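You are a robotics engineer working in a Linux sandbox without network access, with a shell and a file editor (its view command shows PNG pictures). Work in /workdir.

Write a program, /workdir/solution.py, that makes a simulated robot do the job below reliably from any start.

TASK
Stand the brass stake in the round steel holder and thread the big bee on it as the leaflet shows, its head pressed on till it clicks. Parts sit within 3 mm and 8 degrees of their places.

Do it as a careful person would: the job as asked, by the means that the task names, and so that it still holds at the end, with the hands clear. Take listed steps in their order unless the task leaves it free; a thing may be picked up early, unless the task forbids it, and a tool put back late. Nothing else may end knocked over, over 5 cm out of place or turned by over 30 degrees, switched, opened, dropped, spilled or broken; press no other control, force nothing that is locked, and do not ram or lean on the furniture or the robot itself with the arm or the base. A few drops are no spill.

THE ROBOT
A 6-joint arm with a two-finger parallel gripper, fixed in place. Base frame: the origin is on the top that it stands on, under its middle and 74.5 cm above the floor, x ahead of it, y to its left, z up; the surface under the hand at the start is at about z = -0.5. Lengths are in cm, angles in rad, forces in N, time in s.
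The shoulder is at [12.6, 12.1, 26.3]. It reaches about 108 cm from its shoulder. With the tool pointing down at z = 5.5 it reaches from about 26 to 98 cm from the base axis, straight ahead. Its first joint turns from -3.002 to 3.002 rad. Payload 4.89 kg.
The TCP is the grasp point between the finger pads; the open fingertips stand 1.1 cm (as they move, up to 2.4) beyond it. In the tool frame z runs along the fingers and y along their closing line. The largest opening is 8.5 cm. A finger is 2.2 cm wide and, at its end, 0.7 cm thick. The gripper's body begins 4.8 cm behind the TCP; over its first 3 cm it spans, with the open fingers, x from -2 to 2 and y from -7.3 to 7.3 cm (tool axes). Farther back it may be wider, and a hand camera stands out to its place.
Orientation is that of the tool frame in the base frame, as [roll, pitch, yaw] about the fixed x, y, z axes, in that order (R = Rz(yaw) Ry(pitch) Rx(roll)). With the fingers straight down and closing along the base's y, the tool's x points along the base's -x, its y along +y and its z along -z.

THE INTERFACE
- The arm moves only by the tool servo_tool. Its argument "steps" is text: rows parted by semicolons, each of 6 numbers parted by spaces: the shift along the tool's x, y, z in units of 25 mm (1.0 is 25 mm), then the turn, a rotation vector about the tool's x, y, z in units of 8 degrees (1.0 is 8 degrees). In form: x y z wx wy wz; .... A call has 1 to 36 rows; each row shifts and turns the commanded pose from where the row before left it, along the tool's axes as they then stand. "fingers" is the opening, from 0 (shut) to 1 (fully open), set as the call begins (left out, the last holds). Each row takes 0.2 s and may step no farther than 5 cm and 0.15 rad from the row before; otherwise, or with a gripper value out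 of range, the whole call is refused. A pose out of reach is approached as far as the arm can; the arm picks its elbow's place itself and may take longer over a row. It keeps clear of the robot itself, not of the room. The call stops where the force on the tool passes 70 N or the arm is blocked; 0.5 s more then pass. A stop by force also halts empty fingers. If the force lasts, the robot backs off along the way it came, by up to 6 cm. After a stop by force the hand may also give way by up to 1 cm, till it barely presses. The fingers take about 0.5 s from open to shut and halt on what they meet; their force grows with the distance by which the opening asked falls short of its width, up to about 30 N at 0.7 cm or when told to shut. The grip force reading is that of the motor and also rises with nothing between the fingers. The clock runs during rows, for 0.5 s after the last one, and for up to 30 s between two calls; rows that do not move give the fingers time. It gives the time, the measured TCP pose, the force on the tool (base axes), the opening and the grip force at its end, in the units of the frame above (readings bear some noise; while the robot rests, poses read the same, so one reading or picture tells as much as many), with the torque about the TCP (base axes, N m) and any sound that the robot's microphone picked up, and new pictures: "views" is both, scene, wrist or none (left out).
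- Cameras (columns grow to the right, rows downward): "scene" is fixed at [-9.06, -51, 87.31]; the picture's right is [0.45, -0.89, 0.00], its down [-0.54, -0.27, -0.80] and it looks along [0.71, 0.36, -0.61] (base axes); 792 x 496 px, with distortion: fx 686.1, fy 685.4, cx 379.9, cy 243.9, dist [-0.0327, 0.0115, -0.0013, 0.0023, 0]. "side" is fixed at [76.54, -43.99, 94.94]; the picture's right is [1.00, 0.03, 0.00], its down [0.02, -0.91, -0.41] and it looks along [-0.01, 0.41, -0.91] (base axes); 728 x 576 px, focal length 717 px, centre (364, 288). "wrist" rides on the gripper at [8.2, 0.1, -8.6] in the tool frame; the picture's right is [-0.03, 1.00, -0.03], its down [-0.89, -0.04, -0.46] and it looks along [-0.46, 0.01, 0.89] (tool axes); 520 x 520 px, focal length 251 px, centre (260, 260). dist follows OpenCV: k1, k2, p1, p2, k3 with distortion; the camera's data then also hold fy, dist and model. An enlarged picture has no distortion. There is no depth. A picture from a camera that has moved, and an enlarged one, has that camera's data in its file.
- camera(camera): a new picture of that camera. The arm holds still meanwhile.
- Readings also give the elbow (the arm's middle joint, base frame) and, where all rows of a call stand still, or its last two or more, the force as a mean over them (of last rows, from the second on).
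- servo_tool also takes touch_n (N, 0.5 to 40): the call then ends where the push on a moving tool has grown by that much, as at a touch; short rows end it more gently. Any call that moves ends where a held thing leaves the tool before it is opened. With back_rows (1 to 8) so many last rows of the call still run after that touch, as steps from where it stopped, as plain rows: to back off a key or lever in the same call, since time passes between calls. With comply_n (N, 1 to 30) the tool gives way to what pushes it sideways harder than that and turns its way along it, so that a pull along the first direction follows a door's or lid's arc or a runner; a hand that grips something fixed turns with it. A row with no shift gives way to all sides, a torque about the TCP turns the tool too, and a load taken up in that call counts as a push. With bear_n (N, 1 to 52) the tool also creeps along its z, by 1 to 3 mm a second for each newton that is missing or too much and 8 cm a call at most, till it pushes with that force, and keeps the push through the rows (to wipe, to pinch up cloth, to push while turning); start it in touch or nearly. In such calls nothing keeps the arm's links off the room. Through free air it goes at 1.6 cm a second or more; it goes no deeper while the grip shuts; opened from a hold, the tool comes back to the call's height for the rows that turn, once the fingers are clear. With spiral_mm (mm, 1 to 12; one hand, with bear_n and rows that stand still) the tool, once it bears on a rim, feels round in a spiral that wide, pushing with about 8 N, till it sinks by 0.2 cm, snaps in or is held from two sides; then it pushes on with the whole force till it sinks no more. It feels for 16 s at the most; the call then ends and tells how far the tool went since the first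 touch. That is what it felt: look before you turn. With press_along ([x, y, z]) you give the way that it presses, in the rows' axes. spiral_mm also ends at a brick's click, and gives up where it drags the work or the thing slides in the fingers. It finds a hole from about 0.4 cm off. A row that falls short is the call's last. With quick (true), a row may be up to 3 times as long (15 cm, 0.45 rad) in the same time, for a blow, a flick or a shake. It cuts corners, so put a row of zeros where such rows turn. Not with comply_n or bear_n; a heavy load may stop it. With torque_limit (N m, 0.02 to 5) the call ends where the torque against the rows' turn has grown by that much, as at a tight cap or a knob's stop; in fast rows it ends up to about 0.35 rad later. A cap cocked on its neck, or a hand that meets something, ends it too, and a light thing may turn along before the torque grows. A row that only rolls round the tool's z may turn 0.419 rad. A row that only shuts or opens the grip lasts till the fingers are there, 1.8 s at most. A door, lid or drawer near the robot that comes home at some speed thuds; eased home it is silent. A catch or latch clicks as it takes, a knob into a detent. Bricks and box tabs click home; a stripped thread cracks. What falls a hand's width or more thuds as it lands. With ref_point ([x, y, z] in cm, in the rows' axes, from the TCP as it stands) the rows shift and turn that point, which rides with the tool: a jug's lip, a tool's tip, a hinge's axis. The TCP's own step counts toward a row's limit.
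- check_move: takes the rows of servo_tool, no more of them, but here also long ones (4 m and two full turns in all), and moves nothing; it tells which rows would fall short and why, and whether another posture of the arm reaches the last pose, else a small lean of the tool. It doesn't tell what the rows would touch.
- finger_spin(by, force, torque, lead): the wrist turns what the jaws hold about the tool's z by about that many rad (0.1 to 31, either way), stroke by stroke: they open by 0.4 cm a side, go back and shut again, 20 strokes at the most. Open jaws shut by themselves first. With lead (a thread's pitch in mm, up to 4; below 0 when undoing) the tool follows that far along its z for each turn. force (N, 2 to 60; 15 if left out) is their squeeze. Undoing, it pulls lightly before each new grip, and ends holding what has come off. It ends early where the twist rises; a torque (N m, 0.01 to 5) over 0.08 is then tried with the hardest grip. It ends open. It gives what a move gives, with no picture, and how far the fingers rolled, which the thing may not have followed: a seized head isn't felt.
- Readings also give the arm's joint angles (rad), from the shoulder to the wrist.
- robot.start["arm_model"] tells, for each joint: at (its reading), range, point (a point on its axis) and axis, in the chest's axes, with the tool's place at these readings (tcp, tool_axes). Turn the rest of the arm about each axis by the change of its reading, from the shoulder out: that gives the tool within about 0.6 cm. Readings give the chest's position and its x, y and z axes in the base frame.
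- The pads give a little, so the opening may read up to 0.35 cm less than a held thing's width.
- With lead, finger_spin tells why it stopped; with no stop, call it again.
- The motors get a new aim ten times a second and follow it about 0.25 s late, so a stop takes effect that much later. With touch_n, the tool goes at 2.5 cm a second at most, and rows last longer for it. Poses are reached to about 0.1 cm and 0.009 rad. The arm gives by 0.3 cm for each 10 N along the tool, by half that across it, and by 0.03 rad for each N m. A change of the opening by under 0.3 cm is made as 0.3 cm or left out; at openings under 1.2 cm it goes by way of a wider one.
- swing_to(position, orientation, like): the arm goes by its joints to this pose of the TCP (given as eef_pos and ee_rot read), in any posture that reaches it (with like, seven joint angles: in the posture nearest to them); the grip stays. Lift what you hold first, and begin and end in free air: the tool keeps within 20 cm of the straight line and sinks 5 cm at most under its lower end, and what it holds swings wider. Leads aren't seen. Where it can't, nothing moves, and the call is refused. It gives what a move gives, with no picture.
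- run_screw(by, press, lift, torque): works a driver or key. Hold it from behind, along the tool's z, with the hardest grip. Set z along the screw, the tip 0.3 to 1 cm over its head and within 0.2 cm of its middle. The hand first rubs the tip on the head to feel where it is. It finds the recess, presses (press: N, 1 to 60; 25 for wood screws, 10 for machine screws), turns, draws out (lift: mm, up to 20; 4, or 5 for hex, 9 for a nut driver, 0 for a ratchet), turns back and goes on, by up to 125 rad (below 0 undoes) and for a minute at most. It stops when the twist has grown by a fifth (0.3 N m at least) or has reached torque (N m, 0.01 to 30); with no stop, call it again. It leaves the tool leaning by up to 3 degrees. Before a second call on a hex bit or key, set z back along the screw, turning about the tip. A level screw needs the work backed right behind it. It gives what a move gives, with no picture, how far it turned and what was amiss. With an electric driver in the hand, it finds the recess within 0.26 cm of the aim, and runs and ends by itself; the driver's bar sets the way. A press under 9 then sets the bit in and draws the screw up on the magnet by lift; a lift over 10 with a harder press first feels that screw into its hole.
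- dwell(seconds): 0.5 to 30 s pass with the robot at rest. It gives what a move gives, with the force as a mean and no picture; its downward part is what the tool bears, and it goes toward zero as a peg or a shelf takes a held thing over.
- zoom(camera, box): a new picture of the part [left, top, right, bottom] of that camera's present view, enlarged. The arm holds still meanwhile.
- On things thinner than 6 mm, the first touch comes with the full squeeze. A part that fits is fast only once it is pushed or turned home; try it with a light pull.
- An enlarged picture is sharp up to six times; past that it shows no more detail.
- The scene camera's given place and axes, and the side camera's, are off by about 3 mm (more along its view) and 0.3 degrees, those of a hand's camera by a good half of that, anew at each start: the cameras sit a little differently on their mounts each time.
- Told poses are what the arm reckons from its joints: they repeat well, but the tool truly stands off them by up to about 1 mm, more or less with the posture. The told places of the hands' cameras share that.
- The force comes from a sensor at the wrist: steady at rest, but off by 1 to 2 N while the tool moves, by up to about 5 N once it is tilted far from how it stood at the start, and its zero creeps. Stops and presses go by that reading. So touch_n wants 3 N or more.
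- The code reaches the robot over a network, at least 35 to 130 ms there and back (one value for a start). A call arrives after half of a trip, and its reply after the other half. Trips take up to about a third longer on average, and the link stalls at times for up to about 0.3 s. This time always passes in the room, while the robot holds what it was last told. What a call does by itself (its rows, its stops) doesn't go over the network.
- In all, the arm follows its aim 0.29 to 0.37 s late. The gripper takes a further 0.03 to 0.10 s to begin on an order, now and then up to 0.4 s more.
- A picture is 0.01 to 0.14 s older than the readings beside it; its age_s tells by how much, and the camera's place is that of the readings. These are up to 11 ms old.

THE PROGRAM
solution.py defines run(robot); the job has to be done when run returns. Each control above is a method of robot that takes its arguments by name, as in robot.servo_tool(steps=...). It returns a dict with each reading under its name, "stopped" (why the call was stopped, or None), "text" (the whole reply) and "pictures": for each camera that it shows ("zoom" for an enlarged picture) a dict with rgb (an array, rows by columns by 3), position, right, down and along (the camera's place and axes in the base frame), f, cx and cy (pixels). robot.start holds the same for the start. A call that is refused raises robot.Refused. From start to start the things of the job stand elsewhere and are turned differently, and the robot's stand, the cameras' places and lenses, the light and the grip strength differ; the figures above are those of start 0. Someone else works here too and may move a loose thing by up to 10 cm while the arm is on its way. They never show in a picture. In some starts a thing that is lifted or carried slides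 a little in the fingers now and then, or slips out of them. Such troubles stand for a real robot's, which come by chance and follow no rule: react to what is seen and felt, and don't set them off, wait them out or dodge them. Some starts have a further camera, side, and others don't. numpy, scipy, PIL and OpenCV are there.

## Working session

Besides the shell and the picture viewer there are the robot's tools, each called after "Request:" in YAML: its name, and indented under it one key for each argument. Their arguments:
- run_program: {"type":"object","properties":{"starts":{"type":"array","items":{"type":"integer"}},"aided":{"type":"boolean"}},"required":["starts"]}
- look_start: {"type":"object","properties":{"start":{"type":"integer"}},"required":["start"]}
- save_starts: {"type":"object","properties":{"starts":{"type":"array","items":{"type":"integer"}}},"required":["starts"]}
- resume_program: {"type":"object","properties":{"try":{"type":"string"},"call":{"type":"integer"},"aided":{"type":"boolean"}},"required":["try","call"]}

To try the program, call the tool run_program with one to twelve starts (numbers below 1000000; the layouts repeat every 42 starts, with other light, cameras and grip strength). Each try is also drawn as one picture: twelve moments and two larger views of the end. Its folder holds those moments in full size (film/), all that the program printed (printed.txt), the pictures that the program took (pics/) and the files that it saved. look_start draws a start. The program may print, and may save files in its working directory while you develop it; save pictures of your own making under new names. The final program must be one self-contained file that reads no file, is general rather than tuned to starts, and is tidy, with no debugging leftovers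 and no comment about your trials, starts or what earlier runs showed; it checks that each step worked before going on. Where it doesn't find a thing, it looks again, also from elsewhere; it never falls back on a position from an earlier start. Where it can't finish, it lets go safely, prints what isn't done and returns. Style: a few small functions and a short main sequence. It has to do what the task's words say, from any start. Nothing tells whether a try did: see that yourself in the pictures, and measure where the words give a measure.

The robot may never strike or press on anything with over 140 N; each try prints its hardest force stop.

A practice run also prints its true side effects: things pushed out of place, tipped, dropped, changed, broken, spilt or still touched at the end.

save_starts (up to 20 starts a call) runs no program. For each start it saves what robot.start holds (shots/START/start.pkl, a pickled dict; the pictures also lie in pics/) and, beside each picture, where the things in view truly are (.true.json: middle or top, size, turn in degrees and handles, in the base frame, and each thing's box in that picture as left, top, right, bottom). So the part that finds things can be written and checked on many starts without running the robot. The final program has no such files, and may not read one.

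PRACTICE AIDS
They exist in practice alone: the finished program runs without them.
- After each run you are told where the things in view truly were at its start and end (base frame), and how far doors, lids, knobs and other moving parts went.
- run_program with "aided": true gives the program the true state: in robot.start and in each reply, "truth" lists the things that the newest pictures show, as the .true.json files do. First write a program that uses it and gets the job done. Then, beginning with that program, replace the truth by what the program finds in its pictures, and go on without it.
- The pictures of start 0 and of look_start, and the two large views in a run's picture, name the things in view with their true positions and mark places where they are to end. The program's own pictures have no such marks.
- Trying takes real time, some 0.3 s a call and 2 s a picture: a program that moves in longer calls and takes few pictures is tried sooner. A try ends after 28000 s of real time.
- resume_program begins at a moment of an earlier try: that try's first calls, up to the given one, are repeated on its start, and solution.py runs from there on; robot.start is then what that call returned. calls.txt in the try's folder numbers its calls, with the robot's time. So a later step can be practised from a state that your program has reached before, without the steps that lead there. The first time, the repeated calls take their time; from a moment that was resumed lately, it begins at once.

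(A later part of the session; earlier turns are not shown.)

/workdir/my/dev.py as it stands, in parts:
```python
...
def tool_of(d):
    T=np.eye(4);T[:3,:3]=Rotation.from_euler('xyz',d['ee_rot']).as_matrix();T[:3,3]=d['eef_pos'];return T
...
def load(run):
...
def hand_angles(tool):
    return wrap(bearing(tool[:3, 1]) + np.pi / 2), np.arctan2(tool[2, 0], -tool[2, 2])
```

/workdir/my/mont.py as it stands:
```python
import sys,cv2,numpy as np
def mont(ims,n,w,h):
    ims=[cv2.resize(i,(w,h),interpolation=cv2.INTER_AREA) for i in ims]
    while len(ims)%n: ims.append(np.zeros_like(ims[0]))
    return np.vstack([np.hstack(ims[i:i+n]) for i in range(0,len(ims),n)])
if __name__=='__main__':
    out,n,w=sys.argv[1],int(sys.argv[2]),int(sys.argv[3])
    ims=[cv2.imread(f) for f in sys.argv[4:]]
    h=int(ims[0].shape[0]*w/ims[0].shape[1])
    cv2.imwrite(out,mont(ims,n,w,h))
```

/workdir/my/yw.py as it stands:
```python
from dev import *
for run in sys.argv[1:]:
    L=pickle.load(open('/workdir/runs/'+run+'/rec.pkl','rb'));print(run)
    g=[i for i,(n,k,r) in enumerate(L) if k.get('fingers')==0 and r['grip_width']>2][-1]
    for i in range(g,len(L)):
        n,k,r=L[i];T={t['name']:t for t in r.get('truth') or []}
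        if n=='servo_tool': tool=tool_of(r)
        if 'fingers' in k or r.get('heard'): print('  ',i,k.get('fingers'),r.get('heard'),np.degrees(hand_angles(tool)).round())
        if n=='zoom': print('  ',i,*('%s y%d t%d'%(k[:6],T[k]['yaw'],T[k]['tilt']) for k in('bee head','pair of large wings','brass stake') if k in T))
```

Request:
run_program:
  starts: [300,301,302,303,304,305,306,307,308,309,310,311]
  aided: true

```text
start 300: the program ran to its end; ended at 479 s after 319 calls; force stops 0; side effects: none; picture: runs/047_start300/film.png
truly, at the start (base frame, cm): round steel holder middle [75.4, 29.2, 1.2], turned -180.0 degrees; brass stake middle [83.7, 35.2, 8.1], turned 64.0 degrees; tapered tail bead middle [68.4, 18.7, 0.5], turned 158.0 degrees; flat bead middle [88.7, 27.1, 0.0], turned -174.0 degrees; flat bead middle [66.7, 12.3, 0.0], turned -84.0 degrees; flat bead middle [85.9, 12.4, 0.0], turned 62.0 degrees; pair of large wings middle [76.9, 20.1, 0.1], turned -14.0 degrees; barrel bead middle [63.9, 29.2, 0.3], turned 142.0 degrees; bee head middle [98.2, 31.4, 0.7], turned -53.0 degrees; cutter leaflet middle [30.2, 38.7, 12.7], turned 15.0 degrees; can strip middle [41.7, 25.5, 0.7], turned 22.0 degrees; strip rest middle [41.7, 25.5, 0.1], turned 22.0 degrees; thumb nut middle [58.0, 28.5, 0.2], turned 51.0 degrees; bee leaflet middle [79.3, 52.3, 12.7], turned 17.0 degrees
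truly, at the end (base frame, cm): round steel holder middle [75.4, 29.2, 1.2], turned -180.0 degrees; brass stake middle [75.6, 29.1, 8.1], turned 53.0 degrees; tapered tail bead middle [75.7, 29.1, 8.0], turned 166.0 degrees; flat bead middle [75.7, 29.1, 9.6], turned 179.0 degrees; flat bead middle [75.8, 29.1, 10.7], turned -74.0 degrees; flat bead middle [75.8, 29.1, 11.8], turned 121.0 degrees; pair of large wings middle [75.7, 29.8, 13.0], turned 11.0 degrees; barrel bead middle [75.9, 29.1, 14.2], turned 142.0 degrees; bee head middle [75.9, 29.0, 16.7], turned 11.0 degrees; thumb nut middle [58.0, 28.5, 0.2], turned 51.0 degrees; wooden stake rest middle [83.7, 35.2, 1.0], turned 12.0 degrees; thumb nut middle [60.3, 16.0, 0.2], turned 119.0 degrees; bee leaflet middle [79.3, 52.3, 12.7], turned 17.0 degrees; cutter die middle [44.5, 15.8, 2.0], turned 11.0 degrees; can strip middle [41.7, 25.5, 0.7], turned 22.0 degrees; strip rest middle [41.7, 25.5, 0.1], turned 22.0 degrees
Setback: the yellow flat bead is no longer where it was seen.
Setback: the head slipped out of the fingers.

start 301: the program ran to its end; ended at 381 s after 247 calls; force stops 0; side effects: none; picture: runs/047_start301/film.png
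truly, at the start (base frame, cm): round steel holder middle [104.2, 21.2, 1.2], turned -140.0 degrees; brass stake middle [87.0, 18.5, 8.1], turned -5.0 degrees; tapered tail bead middle [68.7, 16.7, 0.5], turned -82.0 degrees; flat bead middle [95.6, 3.0, 0.1], turned 17.0 degrees; flat bead middle [86.6, 24.9, 0.1], turned 125.0 degrees; flat bead middle [79.3, 14.2, 0.1], turned 67.0 degrees; pair of large wings middle [78.7, 5.8, 0.2], turned -69.0 degrees; barrel bead middle [84.8, 2.1, 0.3], turned -132.0 degrees; bee head middle [70.3, 26.5, 0.7], turned 25.0 degrees; thumb nut middle [66.0, 9.2, 0.2], turned 40.0 degrees; guide plate middle [48.3, 3.6, 0.2], turned 2.0 degrees; cutter die middle [46.7, 12.8, 2.0], turned 5.0 degrees; thumb nut middle [66.1, 22.5, 0.2], turned 74.0 degrees; can strip middle [47.1, 21.1, 0.8], turned 3.0 degrees; strip rest middle [47.1, 21.1, 0.1], turned 3.0 degrees; wooden stake rest middle [87.1, 18.3, 1.0], turned -5.0 degrees
truly, at the end (base frame, cm): round steel holder middle [104.2, 21.2, 1.2], turned -140.0 degrees; brass stake middle [104.4, 21.1, 8.1], turned -16.0 degrees; tapered tail bead middle [104.4, 21.1, 8.1], turned 130.0 degrees; flat bead middle [104.5, 21.1, 9.7], turned -56.0 degrees; flat bead middle [104.6, 21.1, 10.7], turned 35.0 degrees; flat bead middle [104.6, 21.1, 11.8], turned -132.0 degrees; pair of large wings middle [104.9, 20.3, 13.0], turned -160.0 degrees; barrel bead middle [104.6, 21.1, 14.3], turned 109.0 degrees; bee head middle [104.8, 21.1, 16.8], turned -159.0 degrees; wooden stake rest middle [87.0, 18.4, 1.0], turned -5.0 degrees; bee leaflet middle [85.2, 42.9, 12.8], turned 6.0 degrees

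start 302: the program ran to its end; ended at 611 s after 408 calls; force stops 2, the hardest at 90 N; side effects: none; picture: runs/047_start302/film.png
truly, at the start (base frame, cm): round steel holder middle [80.3, 28.7, 1.7], turned 21.0 degrees; brass stake middle [91.3, 26.0, 8.6], turned -37.0 degrees; tapered tail bead middle [94.4, 39.4, 1.0], turned -22.0 degrees; flat bead middle [96.6, 17.1, 0.5], turned 83.0 degrees; flat bead middle [75.4, 12.3, 0.5], turned 64.0 degrees; flat bead middle [65.0, 35.2, 0.5], turned 21.0 degrees; pair of large wings middle [85.4, 13.9, 0.6], turned -90.0 degrees; barrel bead middle [66.0, 24.4, 0.8], turned -123.0 degrees; bee head middle [91.7, 16.7, 1.2], turned -41.0 degrees; guide plate middle [49.1, 2.5, 0.7], turned 15.0 degrees; round punch middle [33.1, 0.2, 3.0], turned 10.0 degrees; round punch middle [32.3, 4.7, 3.0], turned 10.0 degrees; cutter die middle [47.1, 13.9, 2.5], turned 5.0 degrees; round punch middle [31.5, 9.2, 3.0], turned 10.0 degrees; thumb nut middle [66.7, 8.3, 0.7], turned 80.0 degrees; round punch middle [30.6, 13.7, 3.0], turned 10.0 degrees
truly, at the end (base frame, cm): round steel holder middle [80.3, 28.7, 1.7], turned 21.0 degrees; brass stake middle [80.5, 28.6, 8.6], turned -37.0 degrees; tapered tail bead middle [80.4, 28.6, 8.6], turned -31.0 degrees; flat bead middle [80.6, 28.4, 12.3], turned -158.0 degrees; flat bead middle [80.6, 28.5, 11.2], turned 74.0 degrees; flat bead middle [80.5, 28.6, 10.1], turned -132.0 degrees; pair of large wings middle [80.8, 27.6, 13.4], turned -169.0 degrees; barrel bead middle [80.7, 28.4, 14.7], turned -122.0 degrees; bee head middle [80.7, 28.4, 17.2], turned -170.0 degrees; bee leaflet middle [86.0, 54.1, 13.2], turned 14.0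 degrees; wooden stake rest middle [91.1, 26.0, 1.5], turned 7.0 degrees; thumb nut middle [61.6, 20.2, 0.7], turned 92.0 degrees; thumb nut middle [66.7, 8.3, 0.7], turned 80.0 degrees
Setback: the fingers missed the yellow flat bead.
Setback: the fingers met something on their way to the yellow flat bead.
Setback: stopped in row 2: the force on the tool passed its limit at 90 N (the readings are from after the stop); the commanded pose is now the measured one.
Setback: stopped in row 19: the force on the tool passed its limit at 70 N (the readings are from after the stop); the commanded pose is now the measured one.

start 303: the program ran to its end; ended at 480 s after 320 calls; force stops 0; side effects: none; picture: runs/047_start303/film.png
truly, at the start (base frame, cm): round steel holder middle [11.2, -75.7, 1.6], turned 73.0 degrees; brass stake middle [9.5, -89.1, 8.5], turned -115.0 degrees; tapered tail bead middle [19.4, -64.2, 0.9], turned -138.0 degrees; flat bead middle [14.9, -97.8, 0.5], turned 31.0 degrees; flat bead middle [18.5, -92.7, 0.5], turned -168.0 degrees; flat bead middle [14.6, -66.9, 0.5], turned -52.0 degrees; pair of large wings middle [-2.2, -69.8, 0.6], turned 155.0 degrees; barrel bead middle [1.0, -77.8, 0.7], turned 148.0 degrees; bee head middle [-1.1, -89.8, 1.1], turned -142.0 degrees; thumb nut middle [5.1, -58.8, 0.6], turned -30.0 degrees; thumb nut middle [16.8, -58.5, 0.6], turned -37.0 degrees; cutter die middle [7.9, -42.1, 2.4], turned -81.0 degrees; guide plate middle [-5.4, -41.3, 0.6], turned -97.0 degrees; can strip middle [17.5, -40.6, 1.2], turned -90.0 degrees; strip rest middle [17.5, -40.6, 0.5], turned -90.0 degrees; wooden stake rest middle [9.4, -89.1, 1.4], turned -115.0 degrees
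truly, at the end (base frame, cm): round steel holder middle [11.2, -75.7, 1.6], turned 73.0 degrees; brass stake middle [11.0, -75.6, 8.5], turned -114.0 degrees; tapered tail bead middle [11.0, -75.5, 8.5], turned -133.0 degrees; flat bead middle [10.9, -75.5, 12.2], turned -138.0 degrees; flat bead middle [10.9, -75.6, 11.2], turned -22.0 degrees; flat bead middle [10.9, -75.6, 10.1], turned -66.0 degrees; pair of large wings middle [10.0, -75.3, 13.4], turned 81.0 degrees; barrel bead middle [10.8, -75.5, 14.7], turned 163.0 degrees; bee head middle [10.7, -75.4, 17.2], turned 81.0 degrees; wooden stake rest middle [9.3, -89.1, 1.4], turned -115.0 degrees; thumb nut middle [5.1, -58.8, 0.6], turned -30.0 degrees; bee leaflet middle [33.2, -82.0, 13.2], turned -92.0 degrees; thumb nut middle [16.8, -58.5, 0.6], turned -37.0 degrees
Setback: the barrel bead is no longer where it was seen.

start 304: the program ran to its end; ended at 557 s after 337 calls; force stops 0; side effects: none; picture: runs/047_start304/film.png
truly, at the start (base frame, cm): round steel holder middle [-1.4, 76.8, 1.7], turned 152.0 degrees; brass stake middle [5.2, 91.8, 8.6], turned 83.0 degrees; tapered tail bead middle [10.3, 72.4, 1.0], turned 11.0 degrees; flat bead middle [14.2, 80.7, 0.5], turned 54.0 degrees; flat bead middle [-1.8, 65.2, 0.5], turned -171.0 degrees; flat bead middle [20.0, 79.7, 0.5], turned -10.0 degrees; pair of large wings middle [21.5, 92.0, 0.6], turned -11.0 degrees; barrel bead middle [22.1, 70.7, 0.8], turned 107.0 degrees; bee head middle [0.5, 85.8, 1.2], turned -30.0 degrees; cutter leaflet middle [-23.8, 48.1, 13.2], turned 78.0 degrees; can strip middle [-5.9, 51.4, 1.2], turned 78.0 degrees; strip rest middle [-5.9, 51.4, 0.6], turned 78.0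 degrees; cutter die middle [3.9, 49.4, 2.5], turned 78.0 degrees; round punch middle [-9.8, 35.4, 3.0], turned 78.0 degrees; round punch middle [-5.3, 34.5, 3.0], turned 78.0 degrees; round punch middle [-0.8, 33.5, 3.0], turned 78.0 degrees
truly, at the end (base frame, cm): round steel holder middle [-1.4, 76.8, 1.7], turned 152.0 degrees; brass stake middle [-1.2, 76.9, 8.6], turned 94.0 degrees; tapered tail bead middle [-1.2, 77.0, 8.6], turned 20.0 degrees; flat bead middle [-1.1, 77.0, 10.1], turned 102.0 degrees; flat bead middle [-1.1, 77.0, 11.2], turned -170.0 degrees; flat bead middle [-1.1, 77.0, 12.3], turned 11.0 degrees; pair of large wings middle [-0.2, 77.0, 13.4], turned -90.0 degrees; barrel bead middle [-1.0, 77.0, 14.7], turned 127.0 degrees; bee head middle [-0.9, 77.1, 17.2], turned -90.0 degrees; bee leaflet middle [-14.4, 91.2, 13.2], turned 80.0 degrees; wooden stake rest middle [5.3, 92.0, 1.5], turned 61.0 degrees; thumb nut middle [6.3, 65.3, 0.7], turned -146.0 degrees; thumb nut middle [17.2, 65.8, 0.7], turned 138.0 degrees; can strip middle [-5.9, 51.4, 1.2], turned 78.0 degrees; cutter die middle [3.9, 49.4, 2.5], turned 78.0 degrees; strip rest middle [-5.9, 51.4, 0.6], turned 78.0 degrees
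Setback: the pair of wings is no longer where it was seen.

start 305: the program ran to its end; ended at 356 s after 229 calls; force stops 0; side effects: none; picture: runs/047_start305/film.png
truly, at the start (base frame, cm): round steel holder middle [28.4, -64.4, 0.8], turned -52.0 degrees; brass stake middle [32.7, -71.4, 7.7], turned -21.0 degrees; tapered tail bead middle [32.9, -54.8, 0.1], turned 51.0 degrees; flat bead middle [20.5, -62.5, -0.4], turned 49.0 degrees; flat bead middle [17.2, -70.3, -0.4], turned 170.0 degrees; flat bead middle [27.3, -51.0, -0.4], turned -141.0 degrees; pair of large wings middle [12.5, -62.2, -0.3], turned 117.0 degrees; barrel bead middle [41.7, -75.6, -0.1], turned 68.0 degrees; bee head middle [34.2, -82.9, 0.3], turned -76.0 degrees; thumb nut middle [14.6, -49.7, -0.2], turned -18.0 degrees; guide plate middle [4.8, -33.7, -0.2], turned -68.0 degrees; thumb nut middle [21.0, -46.0, -0.2], turned 51.0 degrees; cutter die middle [16.0, -30.6, 1.6], turned -85.0 degrees; can strip middle [29.0, -29.1, 0.3], turned -79.0 degrees; strip rest middle [29.0, -29.1, -0.3], turned -79.0 degrees; punch stand middle [12.3, -13.8, -0.1], turned -76.0 degrees
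truly, at the end (base frame, cm): round steel holder middle [28.4, -64.4, 0.8], turned -52.0 degrees; brass stake middle [28.4, -64.7, 7.7], turned -21.0 degrees; tapered tail bead middle [28.4, -64.7, 7.7], turned 48.0 degrees; flat bead middle [28.3, -64.8, 11.4], turned 28.0 degrees; flat bead middle [28.3, -64.8, 10.3], turned 179.0 degrees; flat bead middle [28.4, -64.7, 9.2], turned -137.0 degrees; pair of large wings middle [27.5, -65.0, 12.6], turned 100.0 degrees; barrel bead middle [28.3, -64.9, 13.8], turned 57.0 degrees; bee head middle [28.3, -65.0, 16.3], turned 101.0 degrees; wooden stake rest middle [32.7, -71.3, 0.6], turned -72.0 degrees; bee leaflet middle [53.4, -60.8, 12.3], turned -77.0 degrees; thumb nut middle [14.6, -49.7, -0.2], turned -18.0 degrees; thumb nut middle [21.0, -46.0, -0.2], turned 51.0 degrees

start 306: the program ran to its end; ended at 337 s after 216 calls; force stops 0; side effects: none; picture: runs/047_start306/film.png
truly, at the start (base frame, cm): round steel holder middle [71.4, -10.2, 1.2], turned 163.0 degrees; brass stake middle [79.4, -15.4, 8.1], turned -66.0 degrees; tapered tail bead middle [54.2, 7.5, 0.5], turned 35.0 degrees; flat bead middle [72.8, -24.0, 0.0], turned -71.0 degrees; flat bead middle [77.9, -0.5, 0.0], turned -123.0 degrees; flat bead middle [57.5, -2.1, 0.0], turned 26.0 degrees; pair of large wings middle [93.4, -14.1, 0.1], turned -112.0 degrees; barrel bead middle [87.9, -4.7, 0.3], turned 57.0 degrees; bee head middle [67.9, 5.1, 1.2], turned -25.0 degrees; cutter leaflet middle [35.3, 25.8, 12.7], turned -13.0 degrees; can strip middle [37.3, 8.9, 0.7], turned -12.0 degrees; strip rest middle [37.3, 8.9, 0.1], turned -12.0 degrees; thumb nut middle [50.6, 3.3, 0.2], turned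 111.0 degrees; round punch middle [22.4, 11.9, 2.5], turned -13.0 degrees; cutter die middle [36.3, -2.0, 2.0], turned -13.0 degrees; round punch middle [21.4, 7.4, 2.5], turned -13.0 degrees
truly, at the end (base frame, cm): round steel holder middle [71.4, -10.2, 1.2], turned 163.0 degrees; brass stake middle [71.6, -10.2, 8.1], turned -68.0 degrees; tapered tail bead middle [71.7, -10.2, 8.1], turned 23.0 degrees; flat bead middle [71.8, -10.3, 11.8], turned -61.0 degrees; flat bead middle [71.8, -10.3, 10.7], turned -132.0 degrees; flat bead middle [71.7, -10.2, 9.6], turned 28.0 degrees; pair of large wings middle [71.6, -11.0, 13.0], turned 160.0 degrees; barrel bead middle [71.9, -10.3, 14.2], turned 47.0 degrees; bee head middle [72.0, -10.3, 16.7], turned 157.0 degrees; wooden stake rest middle [79.4, -15.2, 1.0], turned -10.0 degrees; bee leaflet middle [83.7, 16.2, 12.7], turned -13.0 degrees; thumb nut middle [51.9, -13.0, 0.2], turned 72.0 degrees; thumb nut middle [50.6, 3.3, 0.2], turned 111.0 degrees

start 307: the program ran to its end; ended at 447 s after 297 calls; force stops 0; side effects: none; picture: runs/047_start307/film.png
truly, at the start (base frame, cm): round steel holder middle [88.3, -18.9, 1.2], turned -99.0 degrees; brass stake middle [92.6, -4.7, 8.1], turned -39.0 degrees; tapered tail bead middle [74.9, -11.6, 0.5], turned 163.0 degrees; flat bead middle [80.9, -9.4, 0.1], turned -121.0 degrees; flat bead middle [88.0, 7.0, 0.1], turned -147.0 degrees; flat bead middle [83.4, -4.9, 0.1], turned 85.0 degrees; pair of large wings middle [62.8, 3.5, 0.1], turned -114.0 degrees; barrel bead middle [73.0, -4.7, 0.3], turned -81.0 degrees; bee head middle [61.7, -12.7, 0.7], turned -143.0 degrees; round punch middle [23.1, -11.5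, 2.5], turned -6.0 degrees; guide plate middle [42.3, -9.8, 0.2], turned -2.0 degrees; round punch middle [23.6, -6.9, 2.5], turned -6.0 degrees; round punch middle [24.1, -2.3, 2.5], turned -6.0 degrees; cutter die middle [40.9, -0.8, 2.0], turned -6.0 degrees
truly, at the end (base frame, cm): round steel holder middle [88.3, -18.9, 1.2], turned -99.0 degrees; brass stake middle [88.4, -19.2, 8.1], turned -48.0 degrees; tapered tail bead middle [88.3, -19.2, 8.1], turned 165.0 degrees; flat bead middle [88.4, -19.3, 9.6], turned -165.0 degrees; flat bead middle [88.4, -19.3, 10.7], turned -167.0 degrees; flat bead middle [88.4, -19.3, 11.8], turned 76.0 degrees; pair of large wings middle [88.2, -20.1, 13.0], turned 160.0 degrees; barrel bead middle [88.5, -19.4, 14.3], turned -80.0 degrees; bee head middle [88.6, -19.5, 16.8], turned 164.0 degrees; wooden stake rest middle [92.5, -4.9, 1.0], turned -7.0 degrees; bee leaflet middle [83.9, 21.6, 12.8], turned -4.0 degrees

start 308: the program ran to its end; ended at 410 s after 257 calls; force stops 0; side effects: none; picture: runs/047_start308/film.png
truly, at the start (base frame, cm): round steel holder middle [86.3, -10.8, 1.1], turned 156.0 degrees; brass stake middle [94.5, -11.6, 8.0], turned -15.0 degrees; tapered tail bead middle [77.8, -8.0, 0.4], turned -145.0 degrees; flat bead middle [67.8, -23.0, -0.1], turned 26.0 degrees; flat bead middle [79.0, 1.5, -0.1], turned -161.0 degrees; flat bead middle [69.1, -11.7, -0.1], turned -88.0 degrees; pair of large wings middle [94.3, -26.9, 0.0], turned 173.0 degrees; barrel bead middle [97.2, -1.9, 0.2], turned -152.0 degrees; bee head middle [109.6, -7.6, 0.6], turned 173.0 degrees; cutter leaflet middle [46.9, 23.3, 12.6], turned -10.0 degrees; round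 punch middle [34.8, 8.7, 2.4], turned -10.0 degrees; can strip middle [52.1, 5.0, 0.6], turned -19.0 degrees; strip rest middle [52.1, 5.0, 0.0], turned -19.0 degrees; round punch middle [34.0, 4.2, 2.4], turned -10.0 degrees; round punch middle [33.3, -0.4, 2.4], turned -10.0 degrees; cutter die middle [48.7, -5.8, 1.9], turned -1.0 degrees
truly, at the end (base frame, cm): round steel holder middle [86.3, -10.8, 1.1], turned 156.0 degrees; brass stake middle [86.4, -11.0, 7.9], turned -26.0 degrees; tapered tail bead middle [86.4, -11.0, 7.9], turned -140.0 degrees; flat bead middle [86.5, -11.1, 9.5], turned 37.0 degrees; flat bead middle [86.5, -11.1, 10.6], turned -170.0 degrees; flat bead middle [86.5, -11.1, 11.7], turned -88.0 degrees; pair of large wings middle [86.2, -11.9, 12.8], turned 160.0 degrees; barrel bead middle [86.5, -11.2, 14.1], turned -62.0 degrees; bee head middle [86.7, -11.2, 16.6], turned 153.0 degrees; wooden stake rest middle [94.4, -11.7, 0.9], turned 0.0 degrees; bee leaflet middle [96.3, 14.9, 12.6], turned -8.0 degrees; thumb nut middle [64.7, -7.5, 0.1], turned 124.0 degrees; thumb nut middle [63.6, -14.9, 0.1], turned 30.0 degrees

start 309: the program ran to its end; ended at 383 s after 236 calls; force stops 0; side effects: none; picture: runs/047_start309/film.png
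truly, at the start (base frame, cm): round steel holder middle [83.4, 17.2, 0.8], turned 10.0 degrees; brass stake middle [93.4, 17.9, 7.7], turned -45.0 degrees; tapered tail bead middle [71.0, 8.4, 0.1], turned -161.0 degrees; flat bead middle [98.7, 14.5, -0.4], turned -106.0 degrees; flat bead middle [72.0, 13.2, -0.4], turned 149.0 degrees; flat bead middle [87.7, 1.7, -0.4], turned -30.0 degrees; pair of large wings middle [65.4, 24.8, -0.3], turned -170.0 degrees; barrel bead middle [98.7, 4.9, -0.1], turned -31.0 degrees; bee head middle [89.5, 9.1, 0.3], turned 33.0 degrees; cutter die middle [47.7, 10.7, 1.6], turned 6.0 degrees; can strip middle [47.6, 20.4, 0.3], turned -3.0 degrees; round punch middle [29.8, 11.4, 2.1], turned 1.0 degrees; guide plate middle [46.5, 1.6, -0.2], turned 4.0 degrees; round punch middle [29.9, 6.8, 2.1], turned 1.0 degrees; strip rest middle [47.6, 20.4, -0.3], turned -3.0 degrees; round punch middle [29.7, 16.0, 2.1], turned 1.0 degrees
truly, at the end (base frame, cm): round steel holder middle [83.4, 17.2, 0.8], turned 10.0 degrees; brass stake middle [83.2, 17.2, 7.7], turned -45.0 degrees; tapered tail bead middle [83.2, 17.2, 7.6], turned 145.0 degrees; flat bead middle [83.1, 17.2, 9.2], turned -102.0 degrees; flat bead middle [83.1, 17.2, 10.3], turned 148.0 degrees; flat bead middle [83.1, 17.2, 11.4], turned -20.0 degrees; pair of large wings middle [83.0, 16.4, 12.5], turned 180.0 degrees; barrel bead middle [82.9, 17.2, 13.8], turned 99.0 degrees; bee head middle [82.9, 17.2, 16.3], turned 177.0 degrees; wooden stake rest middle [93.3, 17.9, 0.6], turned 5.0 degrees; bee leaflet middle [84.7, 38.3, 12.3], turned 1.0 degrees; thumb nut middle [66.8, 18.8, -0.2], turned 44.0 degrees; thumb nut middle [62.9, 1.0, -0.2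], turned 80.0 degrees

start 310: the program ran to its end; ended at 481 s after 316 calls; force stops 0; side effects: none; picture: runs/047_start310/film.png
truly, at the start (base frame, cm): round steel holder middle [71.8, -2.8, 0.9], turned -42.0 degrees; brass stake middle [81.7, -5.3, 7.8], turned 45.0 degrees; tapered tail bead middle [59.5, -8.3, 0.2], turned 77.0 degrees; flat bead middle [84.4, 3.2, -0.2], turned 35.0 degrees; flat bead middle [62.2, 0.0, -0.2], turned -128.0 degrees; flat bead middle [67.6, -18.8, -0.2], turned -98.0 degrees; pair of large wings middle [89.9, -12.7, -0.2], turned -103.0 degrees; barrel bead middle [93.2, 0.7, 0.0], turned 109.0 degrees; bee head middle [73.4, 6.8, 0.4], turned 70.0 degrees; cutter leaflet middle [38.9, 28.6, 12.5], turned -13.0 degrees; round punch middle [25.9, 14.8, 2.2], turned -13.0 degrees; can strip middle [43.9, 9.3, 0.5], turned -3.0 degrees; round punch middle [24.9, 10.3, 2.2], turned -13.0 degrees; strip rest middle [43.9, 9.3, -0.2], turned -3.0 degrees; round punch middle [23.8, 5.9, 2.2], turned -13.0 degrees; cutter die middle [40.2, 0.2, 1.7], turned -14.0 degrees
truly, at the end (base frame, cm): round steel holder middle [71.8, -2.8, 0.9], turned -42.0 degrees; brass stake middle [71.9, -2.8, 7.8], turned 45.0 degrees; tapered tail bead middle [72.0, -2.8, 7.8], turned 92.0 degrees; flat bead middle [72.0, -2.8, 9.3], turned 36.0 degrees; flat bead middle [72.0, -2.8, 10.4], turned -130.0 degrees; flat bead middle [72.0, -2.7, 11.5], turned -77.0 degrees; pair of large wings middle [72.2, -1.9, 12.7], turned -9.0 degrees; barrel bead middle [72.1, -2.7, 14.0], turned 111.0 degrees; bee head middle [72.2, -2.7, 16.5], turned -10.0 degrees; wooden stake rest middle [81.5, -5.2, 0.7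], turned -19.0 degrees; bee leaflet middle [86.0, 18.0, 12.5], turned -14.0 degrees; thumb nut middle [55.8, 2.2, -0.1], turned 101.0 degrees; thumb nut middle [52.8, -12.0, -0.1], turned 108.0 degrees
Setback: the head slipped out of the fingers.

start 311: the program ran to its end; ended at 532 s after 354 calls; force stops 0; side effects: none; picture: runs/047_start311/film.png
truly, at the start (base frame, cm): round steel holder middle [73.8, 7.5, 0.8], turned -12.0 degrees; brass stake middle [85.8, 1.4, 7.7], turned 64.0 degrees; tapered tail bead middle [62.1, 5.9, 0.1], turned -24.0 degrees; flat bead middle [67.9, 0.6, -0.4], turned 16.0 degrees; flat bead middle [86.9, 14.0, -0.4], turned -70.0 degrees; flat bead middle [63.9, 18.6, -0.4], turned -95.0 degrees; pair of large wings middle [60.0, -5.3, -0.3], turned 20.0 degrees; barrel bead middle [74.0, -6.0, -0.1], turned -55.0 degrees; bee head middle [60.0, 15.0, 0.3], turned 144.0 degrees; thumb nut middle [56.5, 3.9, -0.2], turned 142.0 degrees; thumb nut middle [51.6, 12.1, -0.2], turned 65.0 degrees; guide plate middle [39.3, -6.5, -0.2], turned 20.0 degrees; cutter die middle [37.3, 6.5, 1.6], turned -3.0 degrees; wooden stake rest middle [85.7, 1.5, 0.6], turned 14.0 degrees; can strip middle [36.9, 16.7, 0.3], turned -2.0 degrees; strip rest middle [36.9, 16.7, -0.3], turned -2.0 degrees
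truly, at the end (base frame, cm): round steel holder middle [73.8, 7.5, 0.8], turned -12.0 degrees; brass stake middle [73.6, 7.6, 7.7], turned 74.0 degrees; tapered tail bead middle [73.7, 7.6, 7.7], turned -39.0 degrees; flat bead middle [73.6, 7.6, 9.2], turned 28.0 degrees; flat bead middle [73.6, 7.6, 10.3], turned -71.0 degrees; flat bead middle [73.5, 7.7, 11.4], turned -145.0 degrees; pair of large wings middle [73.4, 8.5, 12.6], turned 1.0 degrees; barrel bead middle [73.4, 7.7, 13.8], turned -34.0 degrees; bee head middle [73.4, 7.7, 16.4], turned 2.0 degrees; wooden stake rest middle [85.7, 1.4, 0.6], turned 14.0 degrees; thumb nut middle [56.5, 3.9, -0.2], turned 142.0 degrees; bee leaflet middle [76.7, 31.5, 12.4], turned -3.0 degrees; thumb nut middle [51.6, 12.1, -0.2], turned 65.0 degrees
Setback: the tail bead is no longer where it was seen.
```

```bash
cd /workdir/my; cat calls.py; python yw.py 047_start308 047_start307 047_start309 047_start306; grep -n "" /workdir/runs/047_start302/calls.txt | head -0; python - <<'E'
import pickle
L=pickle.load(open('/workdir/runs/047_start302/rec.pkl','rb'))
for i,(n,k,r) in enumerate(L):
    if r.get('stopped') or k.get('fingers')==0: print(i,k.get('fingers'),r['grip_width'],r['eef_pos'],str(r.get('stopped'))[:70])
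E
```

```text
import sys,pickle,glob,numpy as np
L=pickle.load(open(glob.glob(f'/workdir/runs/{sys.argv[1]}')[0]+'/rec.pkl','rb'))
for i in range(int(sys.argv[2]),min(len(L),int(sys.argv[3])+1)):
    n,k,r=L[i]
    if 'eef_pos' in r: print(i,r['clock'],k.get('steps','').count(';')+1,{a:round(b,2) for a,b in k.items() if a!='steps'} or '',r['eef_pos'],r['wrist_force'],r['grip_width'],r.get('heard',''),(r['stopped'] or '')[:90])
    else: print(i,n,[(t['name'][-9:],t['centre'],t['yaw'],t['tilt']) for t in r.get('truth') or [] if len(sys.argv)>4 and any(a in t['name'] for a in sys.argv[4:])] or '')
047_start308
   232 0.0 None [119.  -0.]
   236 bee he y152 t2 pair o y160 t2 brass  y-27 t2
   238 bee he y152 t2 pair o y160 t2 brass  y-27 t2
   239 bee he y152 t2 pair o y160 t2 brass  y-27 t2
   247 None snap [-149.    5.]
   251 0.4588235294117647 None [-149.    5.]
   254 bee he y153 t4 pair o y160 t2 brass  y-26 t2
   256 bee he y153 t4 pair o y160 t2 brass  y-26 t2
047_start307
   250 0.0 None [170.   0.]
   254 bee he y160 t2 pair o y160 t2 brass  y-49 t2
   256 bee he y160 t2 pair o y160 t2 brass  y-49 t2
   257 bee he y160 t2 pair o y160 t2 brass  y-49 t2
   269 0.46 None [70.  1.]
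   272 bee he y161 t14 pair o y160 t2 brass  y-49 t2
   274 bee he y161 t14 pair o y160 t2 brass  y-49 t2
   276 0.18823529411764706 None [160.   4.]
   278 0.0 None [160.   3.]
   287 None snap [160.  -9.]
   291 0.4588235294117647 None [160.  -9.]
   294 bee he y164 t6 pair o y160 t2 brass  y-48 t2
   296 bee he y164 t6 pair o y160 t2 brass  y-48 t2
047_start309
   211 0.0 None [176.   0.]
   215 bee he y180 t2 pair o y180 t2 brass  y-45 t2
   217 bee he y180 t2 pair o y180 t2 brass  y-45 t2
   218 bee he y180 t2 pair o y180 t2 brass  y-45 t2
   226 None snap [158.  -0.]
   230 0.4588235294117647 None [157.  -0.]
   233 bee he y177 t1 pair o y180 t2 brass  y-45 t2
   235 bee he y177 t1 pair o y180 t2 brass  y-45 t2
047_start306
   191 0.0 None [-65.   0.]
   195 bee he y161 t3 pair o y160 t2 brass  y-68 t2
   197 bee he y161 t3 pair o y160 t2 brass  y-68 t2
   198 bee he y161 t3 pair o y160 t2 brass  y-68 t2
   207 None snap [117.   2.]
   210 0.46 None [117.   2.]
   213 bee he y157 t3 pair o y160 t2 brass  y-68 t2
   215 bee he y157 t3 pair o y160 t2 brass  y-68 t2
41 None 2.05 [63.03, 13.56, 2.37] stopped in row 10: the force on the tool changed by as much as was ask
47 0.0 2.36 [91.07, 15.95, 2.44] None
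64 0.0 0.42 [91.51, 25.89, 15.0] None
85 0.0 3.15 [93.88, 39.2, 2.61] None
106 0.0 0.0 [64.98, 35.18, 2.38] None
158 None 5.13 [62.0, 43.54, 4.17] stopped in row 1: the force on the tool changed by as much as was aske
193 None 5.13 [62.81, 43.34, 8.4] stopped in row 2: the force on the tool passed its limit at 90 N (the 
228 0.6 5.13 [62.47, 43.19, 8.04] stopped in row 19: the force on the tool passed its limit at 70 N (the
276 0.0 3.57 [61.81, 43.38, 2.53] None
298 0.0 3.61 [75.37, 12.31, 2.35] None
319 0.0 3.53 [96.53, 16.69, 2.62] None
340 0.0 1.44 [84.54, 13.97, 2.57] None
361 0.0 2.89 [66.05, 24.42, 2.35] None
382 0.0 2.36 [71.94, 19.43, 2.82] None
391 None 2.36 [80.83, 28.34, 19.03] stopped in row 2: the force on the tool changed by as much as was aske
```

```bash
cd /workdir/my; python calls.py 047_start302 102 108 flat | cut -c1-250;python calls.py 047_start302 154 160 flat| cut -c1-250; python calls.py 047_start302 189 195 flat| cut -c1-250;python calls.py 047_start302 227 230 flat| cut -c1-250; python calls.py 047_start302 271 277 flat leaflet| cut -c1-350; python - <<'E'
from dev import *
L=load('047_start302')
for i in(158,191,193,228,276): 
    if 'eef_pos' in L[i][2]: print(i,np.degrees(hand_angles(tool_of(L[i][2]))),L[i][2]['moment'],L[i][2]['wrist_force'],L[i][2]['joint angles'])
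z=[i for i,(n,k,r) in enumerate(L) if n=='zoom' and k['box'][2]-k['box'][0]>500];print(z)
mont([L[i][2]['pictures']['zoom']['rgb'][...,::-1] for i in z[4:8]],2) if 0 else cv2.imwrite('o.png',np.vstack([np.hstack([L[i][2]['pictures']['zoom']['rgb'][...,::-1] for i in r]) for r in (z[4:6],z[6:8])]))
E
```

```text
102 163.7 12 {'fingers': 0.6} [65.03, 35.15, 7.42] [-0.1, 0.8, 0.2] 5.13  
103 zoom [('flat bead', [96.6, 17.1, 0.5], 83.0, 0), ('flat bead', [75.4, 12.3, 0.5], 64.0, 0), ('flat bead', [65.0, 35.2, 0.5], 21.0, 0)]
104 166.7 2  [64.98, 35.09, 5.9] [-0.3, 0.9, -0.1] 5.13  
105 169.0 2 {'touch_n': 5} [64.98, 35.18, 2.38] [-0.4, -0.2, 0.0] 5.13  
106 170.4 2 {'fingers': 0.0} [64.98, 35.18, 2.38] [-0.6, 0.4, 0.2] 0.0  
107 171.9 2 {'fingers': 0.6} [64.98, 35.2, 2.41] [-0.8, 0.3, -0.1] 5.13  
108 174.8 11  [64.92, 35.18, 30.96] [0.0, 0.3, -0.4] 5.13  
154 234.2 5  [79.7, 22.41, 31.09] [0.3, 0.9, 0.1] 8.51  
155 237.9 15 {'fingers': 0.6} [62.09, 43.49, 7.56] [0.6, 0.8, 0.1] 5.13  
156 zoom [('flat bead', [96.6, 17.1, 0.5], 83.0, 0), ('flat bead', [75.4, 12.3, 0.5], 64.0, 0), ('flat bead', [62.1, 43.9, 0.5], 30.0, 0)]
157 240.9 2  [62.05, 43.61, 6.02] [0.5, 0.9, 0.3] 5.13  
158 242.7 2 {'touch_n': 5} [62.0, 43.54, 4.17] [0.5, 0.6, -1.0] 5.13  stopped in row 1: the force on the tool changed by as much as was asked; the commanded pos
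159 245.5 11  [62.08, 43.43, 30.97] [0.5, -0.2, -0.4] 5.13  
160 247.2 5  [62.09, 43.44, 30.96] [0.4, 0.2, -0.3] 5.13  
189 zoom [('flat bead', [96.6, 17.1, 0.5], 83.0, 0), ('flat bead', [75.4, 12.3, 0.5], 64.0, 0), ('flat bead', [62.1, 43.9, 0.5], 30.0, 0)]
190 290.4 5  [87.0, 32.83, 31.04] [0.0, 0.7, 0.1] 8.51  
191 295.1 20 {'fingers': 0.6} [62.82, 43.31, 8.82] [1.6, -17.3, 27.7] 5.24  
192 zoom [('flat bead', [96.6, 17.1, 0.5], 83.0, 0), ('flat bead', [75.4, 12.3, 0.5], 64.0, 0), ('flat bead', [62.1, 43.9, 0.5], 30.0, 0)]
193 297.5 2  [62.81, 43.34, 8.4] [-0.3, -0.7, 0.1] 5.13  stopped in row 2: the force on the tool passed its limit at 90 N (the readings are from af
194 299.8 8  [63.34, 43.89, 31.1] [-0.1, 0.4, -0.5] 5.13  
195 301.4 5  [63.35, 43.89, 31.09] [0.1, 0.5, -0.3] 5.13  
227 345.5 5  [85.02, 29.16, 31.04] [0.8, 0.2, -0.5] 8.51  
228 350.0 19 {'fingers': 0.6} [62.47, 43.19, 8.04] [0.9, 0.5, 0.8] 5.13  stopped in row 19: the force on the tool passed its limit at 70 N (the readings are from a
229 352.2 8  [62.47, 43.2, 31.02] [1.8, 0.1, -0.5] 5.13  
230 353.9 5  [62.47, 43.2, 31.0] [1.3, 0.1, -0.1] 5.13  
271 405.1 5  [79.68, 22.41, 30.98] [0.2, -0.1, 0.0] 8.51  
272 410.9 26 {'fingers': 0.6} [61.86, 43.29, 7.73] [2.3, 1.7, 1.2] 5.13  
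273 zoom [('flat bead', [96.6, 17.1, 0.5], 83.0, 0), ('flat bead', [75.4, 12.3, 0.5], 64.0, 0), ('flat bead', [62.1, 43.9, 0.5], 30.0, 0), ('e leaflet', [86.0, 54.1, 13.2], 14.0, 0), ('r leaflet', [32.7, 39.5, 13.2], 15.0, 0)]
274 412.9 2  [61.84, 43.39, 6.16] [2.3, 1.0, 0.8] 5.13  
275 415.1 2 {'touch_n': 5} [61.81, 43.39, 2.52] [2.0, 1.1, 0.3] 5.13  
276 416.4 2 {'fingers': 0.0} [61.81, 43.38, 2.53] [2.3, 1.2, 0.1] 3.57  
277 418.0 5  [61.8, 43.37, 6.0] [2.2, 0.9, -0.4] 3.57  
158 [-110.053   -9.798] [-0.05, 0.07, 0.02] [0.5, 0.6, -1.0] [0.429, 0.791, 0.0, 1.628, 2.545, 1.452, -0.785]
191 [-71.351  -1.206] [1.16, -1.07, -0.89] [1.6, -17.3, 27.7] [0.459, 0.742, 0.0, 1.532, 2.339, 1.557, -1.438]
193 [-72.673  -2.015] [0.0, 0.05, -0.09] [-0.3, -0.7, 0.1] [0.456, 0.738, 0.0, 1.567, 2.403, 1.552, -1.417]
228 [119.85   34.894] [-0.1, 0.09, 0.11] [0.9, 0.5, 0.8] [0.267, 0.799, 0.0, 1.504, 2.126, 0.986, 1.265]
276 [60.058 35.123] [-0.1, 0.29, 0.11] [2.3, 1.2, 0.1] [0.335, 0.867, 0.0, 1.874, 3.229, 1.182, 2.527]
[10, 21, 28, 37, 111, 135, 146, 153, 162, 175, 183, 189, 197, 212, 220, 226, 232, 253, 262, 270]
```

View /workdir/my/o.png

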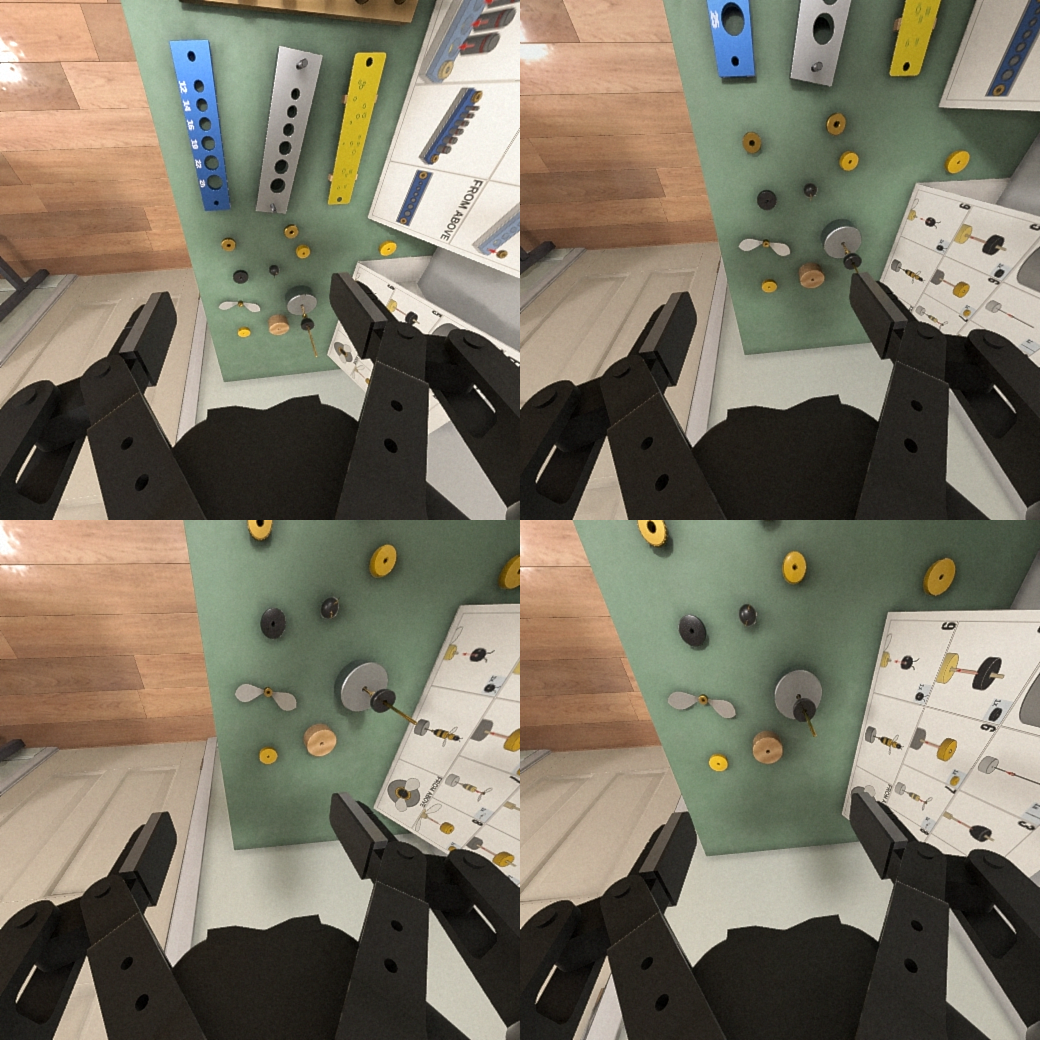

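```bash
cd /workdir/my; cat bp.py; echo ------; cat sb.py; echo -----; cat plantest.py; python - <<'E'
import pickle
L=pickle.load(open('/workdir/runs/047_start302/rec.pkl','rb'))
print([t for t in L[273][2]['truth'] if 'leaf' in t['name']])
E
```

```text
"""bp.py RUN call.. : islands with bumps on the wide pictures"""
from dev import *
ims=[]
for a in sys.argv[1:]:
  r,lo,hi=a.split(':');L=load(r)
  for i,(n,k,rr) in enumerate(L):
    if int(lo)<=i<=int(hi) and n=='zoom' and k['box'][2]-k['box'][0]>500:
        p=rr['pictures']['zoom'];p={k:np.array(v) if k in('position','right','down','along') else v for k,v in p.items()}
        t=sample(ground_masks(p)[0],project(p,MAP+0.6*UP));im=p['rgb'][...,::-1].copy()
        for th,col in((True,(255,0,0)),(False,(0,0,255))):
            for s,z in islands(t,th):
                cv2.polylines(im,[np.int32(project(p,s+circle(0.6,z)))],1,col,1+th)
        ims.append(im)
cv2.imwrite('a.png',mont(ims[:8],4,480,480))
------
"""sb.py RUN word : fits just before a setback"""
import rp,dev,builtins
from rp import *
ims=[]
for a in sys.argv[1:]:
    r,w=a.split(':')
    def pr(*x):
        print(r,rp.R.i,*x)
        if w in x[0]:
            for f in fits:
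                if f['i']>rp.R.i-8 and f['who'] not in('recognise',):
                    print('  ',f['i'],f['who'],'%.2f'%f['q'],f['F'][:3,3].round(2),'h %.2f'%benches[-1].height)
                    for p in f['pics']:
                        im=draw(p,f['shape'],f['F']);cv2.putText(im,'%s %d %s %.2f'%(r[9:],f['i'],f['who'],f['q']),(5,30),0,1,(255,0,0),2);ims.append(im)
            raise Replay.End()
    dev.print=pr;replay(r)
ims=ims[:18];n=6 if len(ims)>10 else 4;cv2.imwrite('a.png',mont(ims,n,min(1900//n,400),min(1900//n,400)))
-----
"""plantest.py: planner on true layouts (known things only)"""
from dev import *
import dev,multiprocessing as mp
K={'round steel holder':HOLDER,'brass stake':STAKE,'tapered tail bead':TAIL,'flat bead':YELLOW,'pair of large wings':WINGS,'barrel bead':BARREL,'bee head':HEAD,'thumb nut':NUT}
def one(s):
    T=truth(s);b=Bench.__new__(Bench);b.things=[];b.stake=None;b.parts=[];b.mishaps=[]
    h=[t for t in T if t['name']=='round steel holder'][0];b.height=h['centre'][2]-1.7
    for t in T:
        k=K.get(t['name'])
        if not k: continue
        F=pose(t['centre'],np.radians(t['yaw'])*UP)
        F=F@pose((0,-.85,-.1)) if k is WINGS else F@pose(turn=(np.radians(t['tilt']),0,0))@pose((0,0,-.62)) if k is HEAD else F
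        th=Thing(k,F);F[2,3]=b.height+th.rest_height();b.things.append(th)
        if k is STAKE: b.things.append(Thing(REST,shifted(F,.9*UP)))
    sc=start(s)['pictures'];bare=0;free=0
    for c in ('scene','side'):
        if c in sc:
            tb,fl=ground_masks(sc[c]);bare=bare|b.from_above(sc[c],tb);free=free|b.from_above(sc[c],tb|fl)
    cl=lambda m:cv2.morphologyEx(m,cv2.MORPH_CLOSE,np.ones((21,21)))
    free[norm(MAP[...,:2]-[6,0],axis=-1)<norm(np.array(h['centre'][:2])-[6,0])-12]=1
    b.bare,b.room=b.distances(cl(bare)),b.distances(cl(free));b.headroom=without_inlets(b.room)
    out=[];t0=time.time()
    def fetch(th,early):
        b.things.remove(th);txt='';k=th.kind;seat=None
        for _ in range(5):
            way,stop=plan(b,th,early)
            if early and stop is None:
                b.things.append(th);txt+='?' if way is None else '';break
            if way is None: txt+='FAIL';break
            g=inv(th.frame)@grasp_pose(th,*way)
            if stop is None:
                o=seats(b,k);r=rating(b,b.socket()@o@g,opening_for(k),balls_of(b.things));seat=o[r.argmax()];P=b.socket()@seat
            else: P=stop
            if stop is not None or abs(way[1])>.5: txt+='%d>%d%s '%(round(np.degrees(way[1])),round(np.degrees(hand_angles(P@g)[1])),'s%d'%round(np.degrees(skew(th,way[0]))) if skew(th,way[0]) else '')
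            if stop is None: break
            th=Thing(k,stop)
        if txt: out.append((k.name[:1] if early else k.name[:1].upper())+':'+txt)
        return seat
    O=[STAKE,TAIL,YELLOW,YELLOW,YELLOW,WINGS,BARREL,HEAD]
    for n,k in enumerate(O):
        if n<2:
            for th in [t for t in b.things if t.kind in O[n+1:]]: fetch(th,True)
            out.append('')
        if not b.known(k): out.append(k.name[:1]+' unknown');seat=None
        else: seat=fetch(b.known(k)[0],False)
        if k is STAKE: b.stake=Thing(STAKE,b.socket())
        else: b.parts.append(Thing(k,seats(b,k)[0] if seat is None else seat))
    return '%d %.0fs '%(s,time.time()-t0)+'|'.join(out)
if __name__=='__main__':
    S=[int(a) for a in sys.argv[1:]] or sorted(int(os.path.basename(d)) for d in glob.glob('../shots/*'))
    for l in mp.Pool(os.cpu_count()).imap(one,S): print(l)
[{'name': 'bee leaflet', 'centre': [86.0, 54.1, 13.2], 'size': [42.0, 19.3, 26.5], 'yaw': 14.0, 'tilt': 0, 'foot_top_z': [0.0, 26.5]}, {'name': 'cutter leaflet', 'centre': [32.7, 39.5, 13.2], 'size': [42.0, 19.3, 26.5], 'yaw': 15.0, 'tilt': 0, 'foot_top_z': [0.0, 26.5]}]
```

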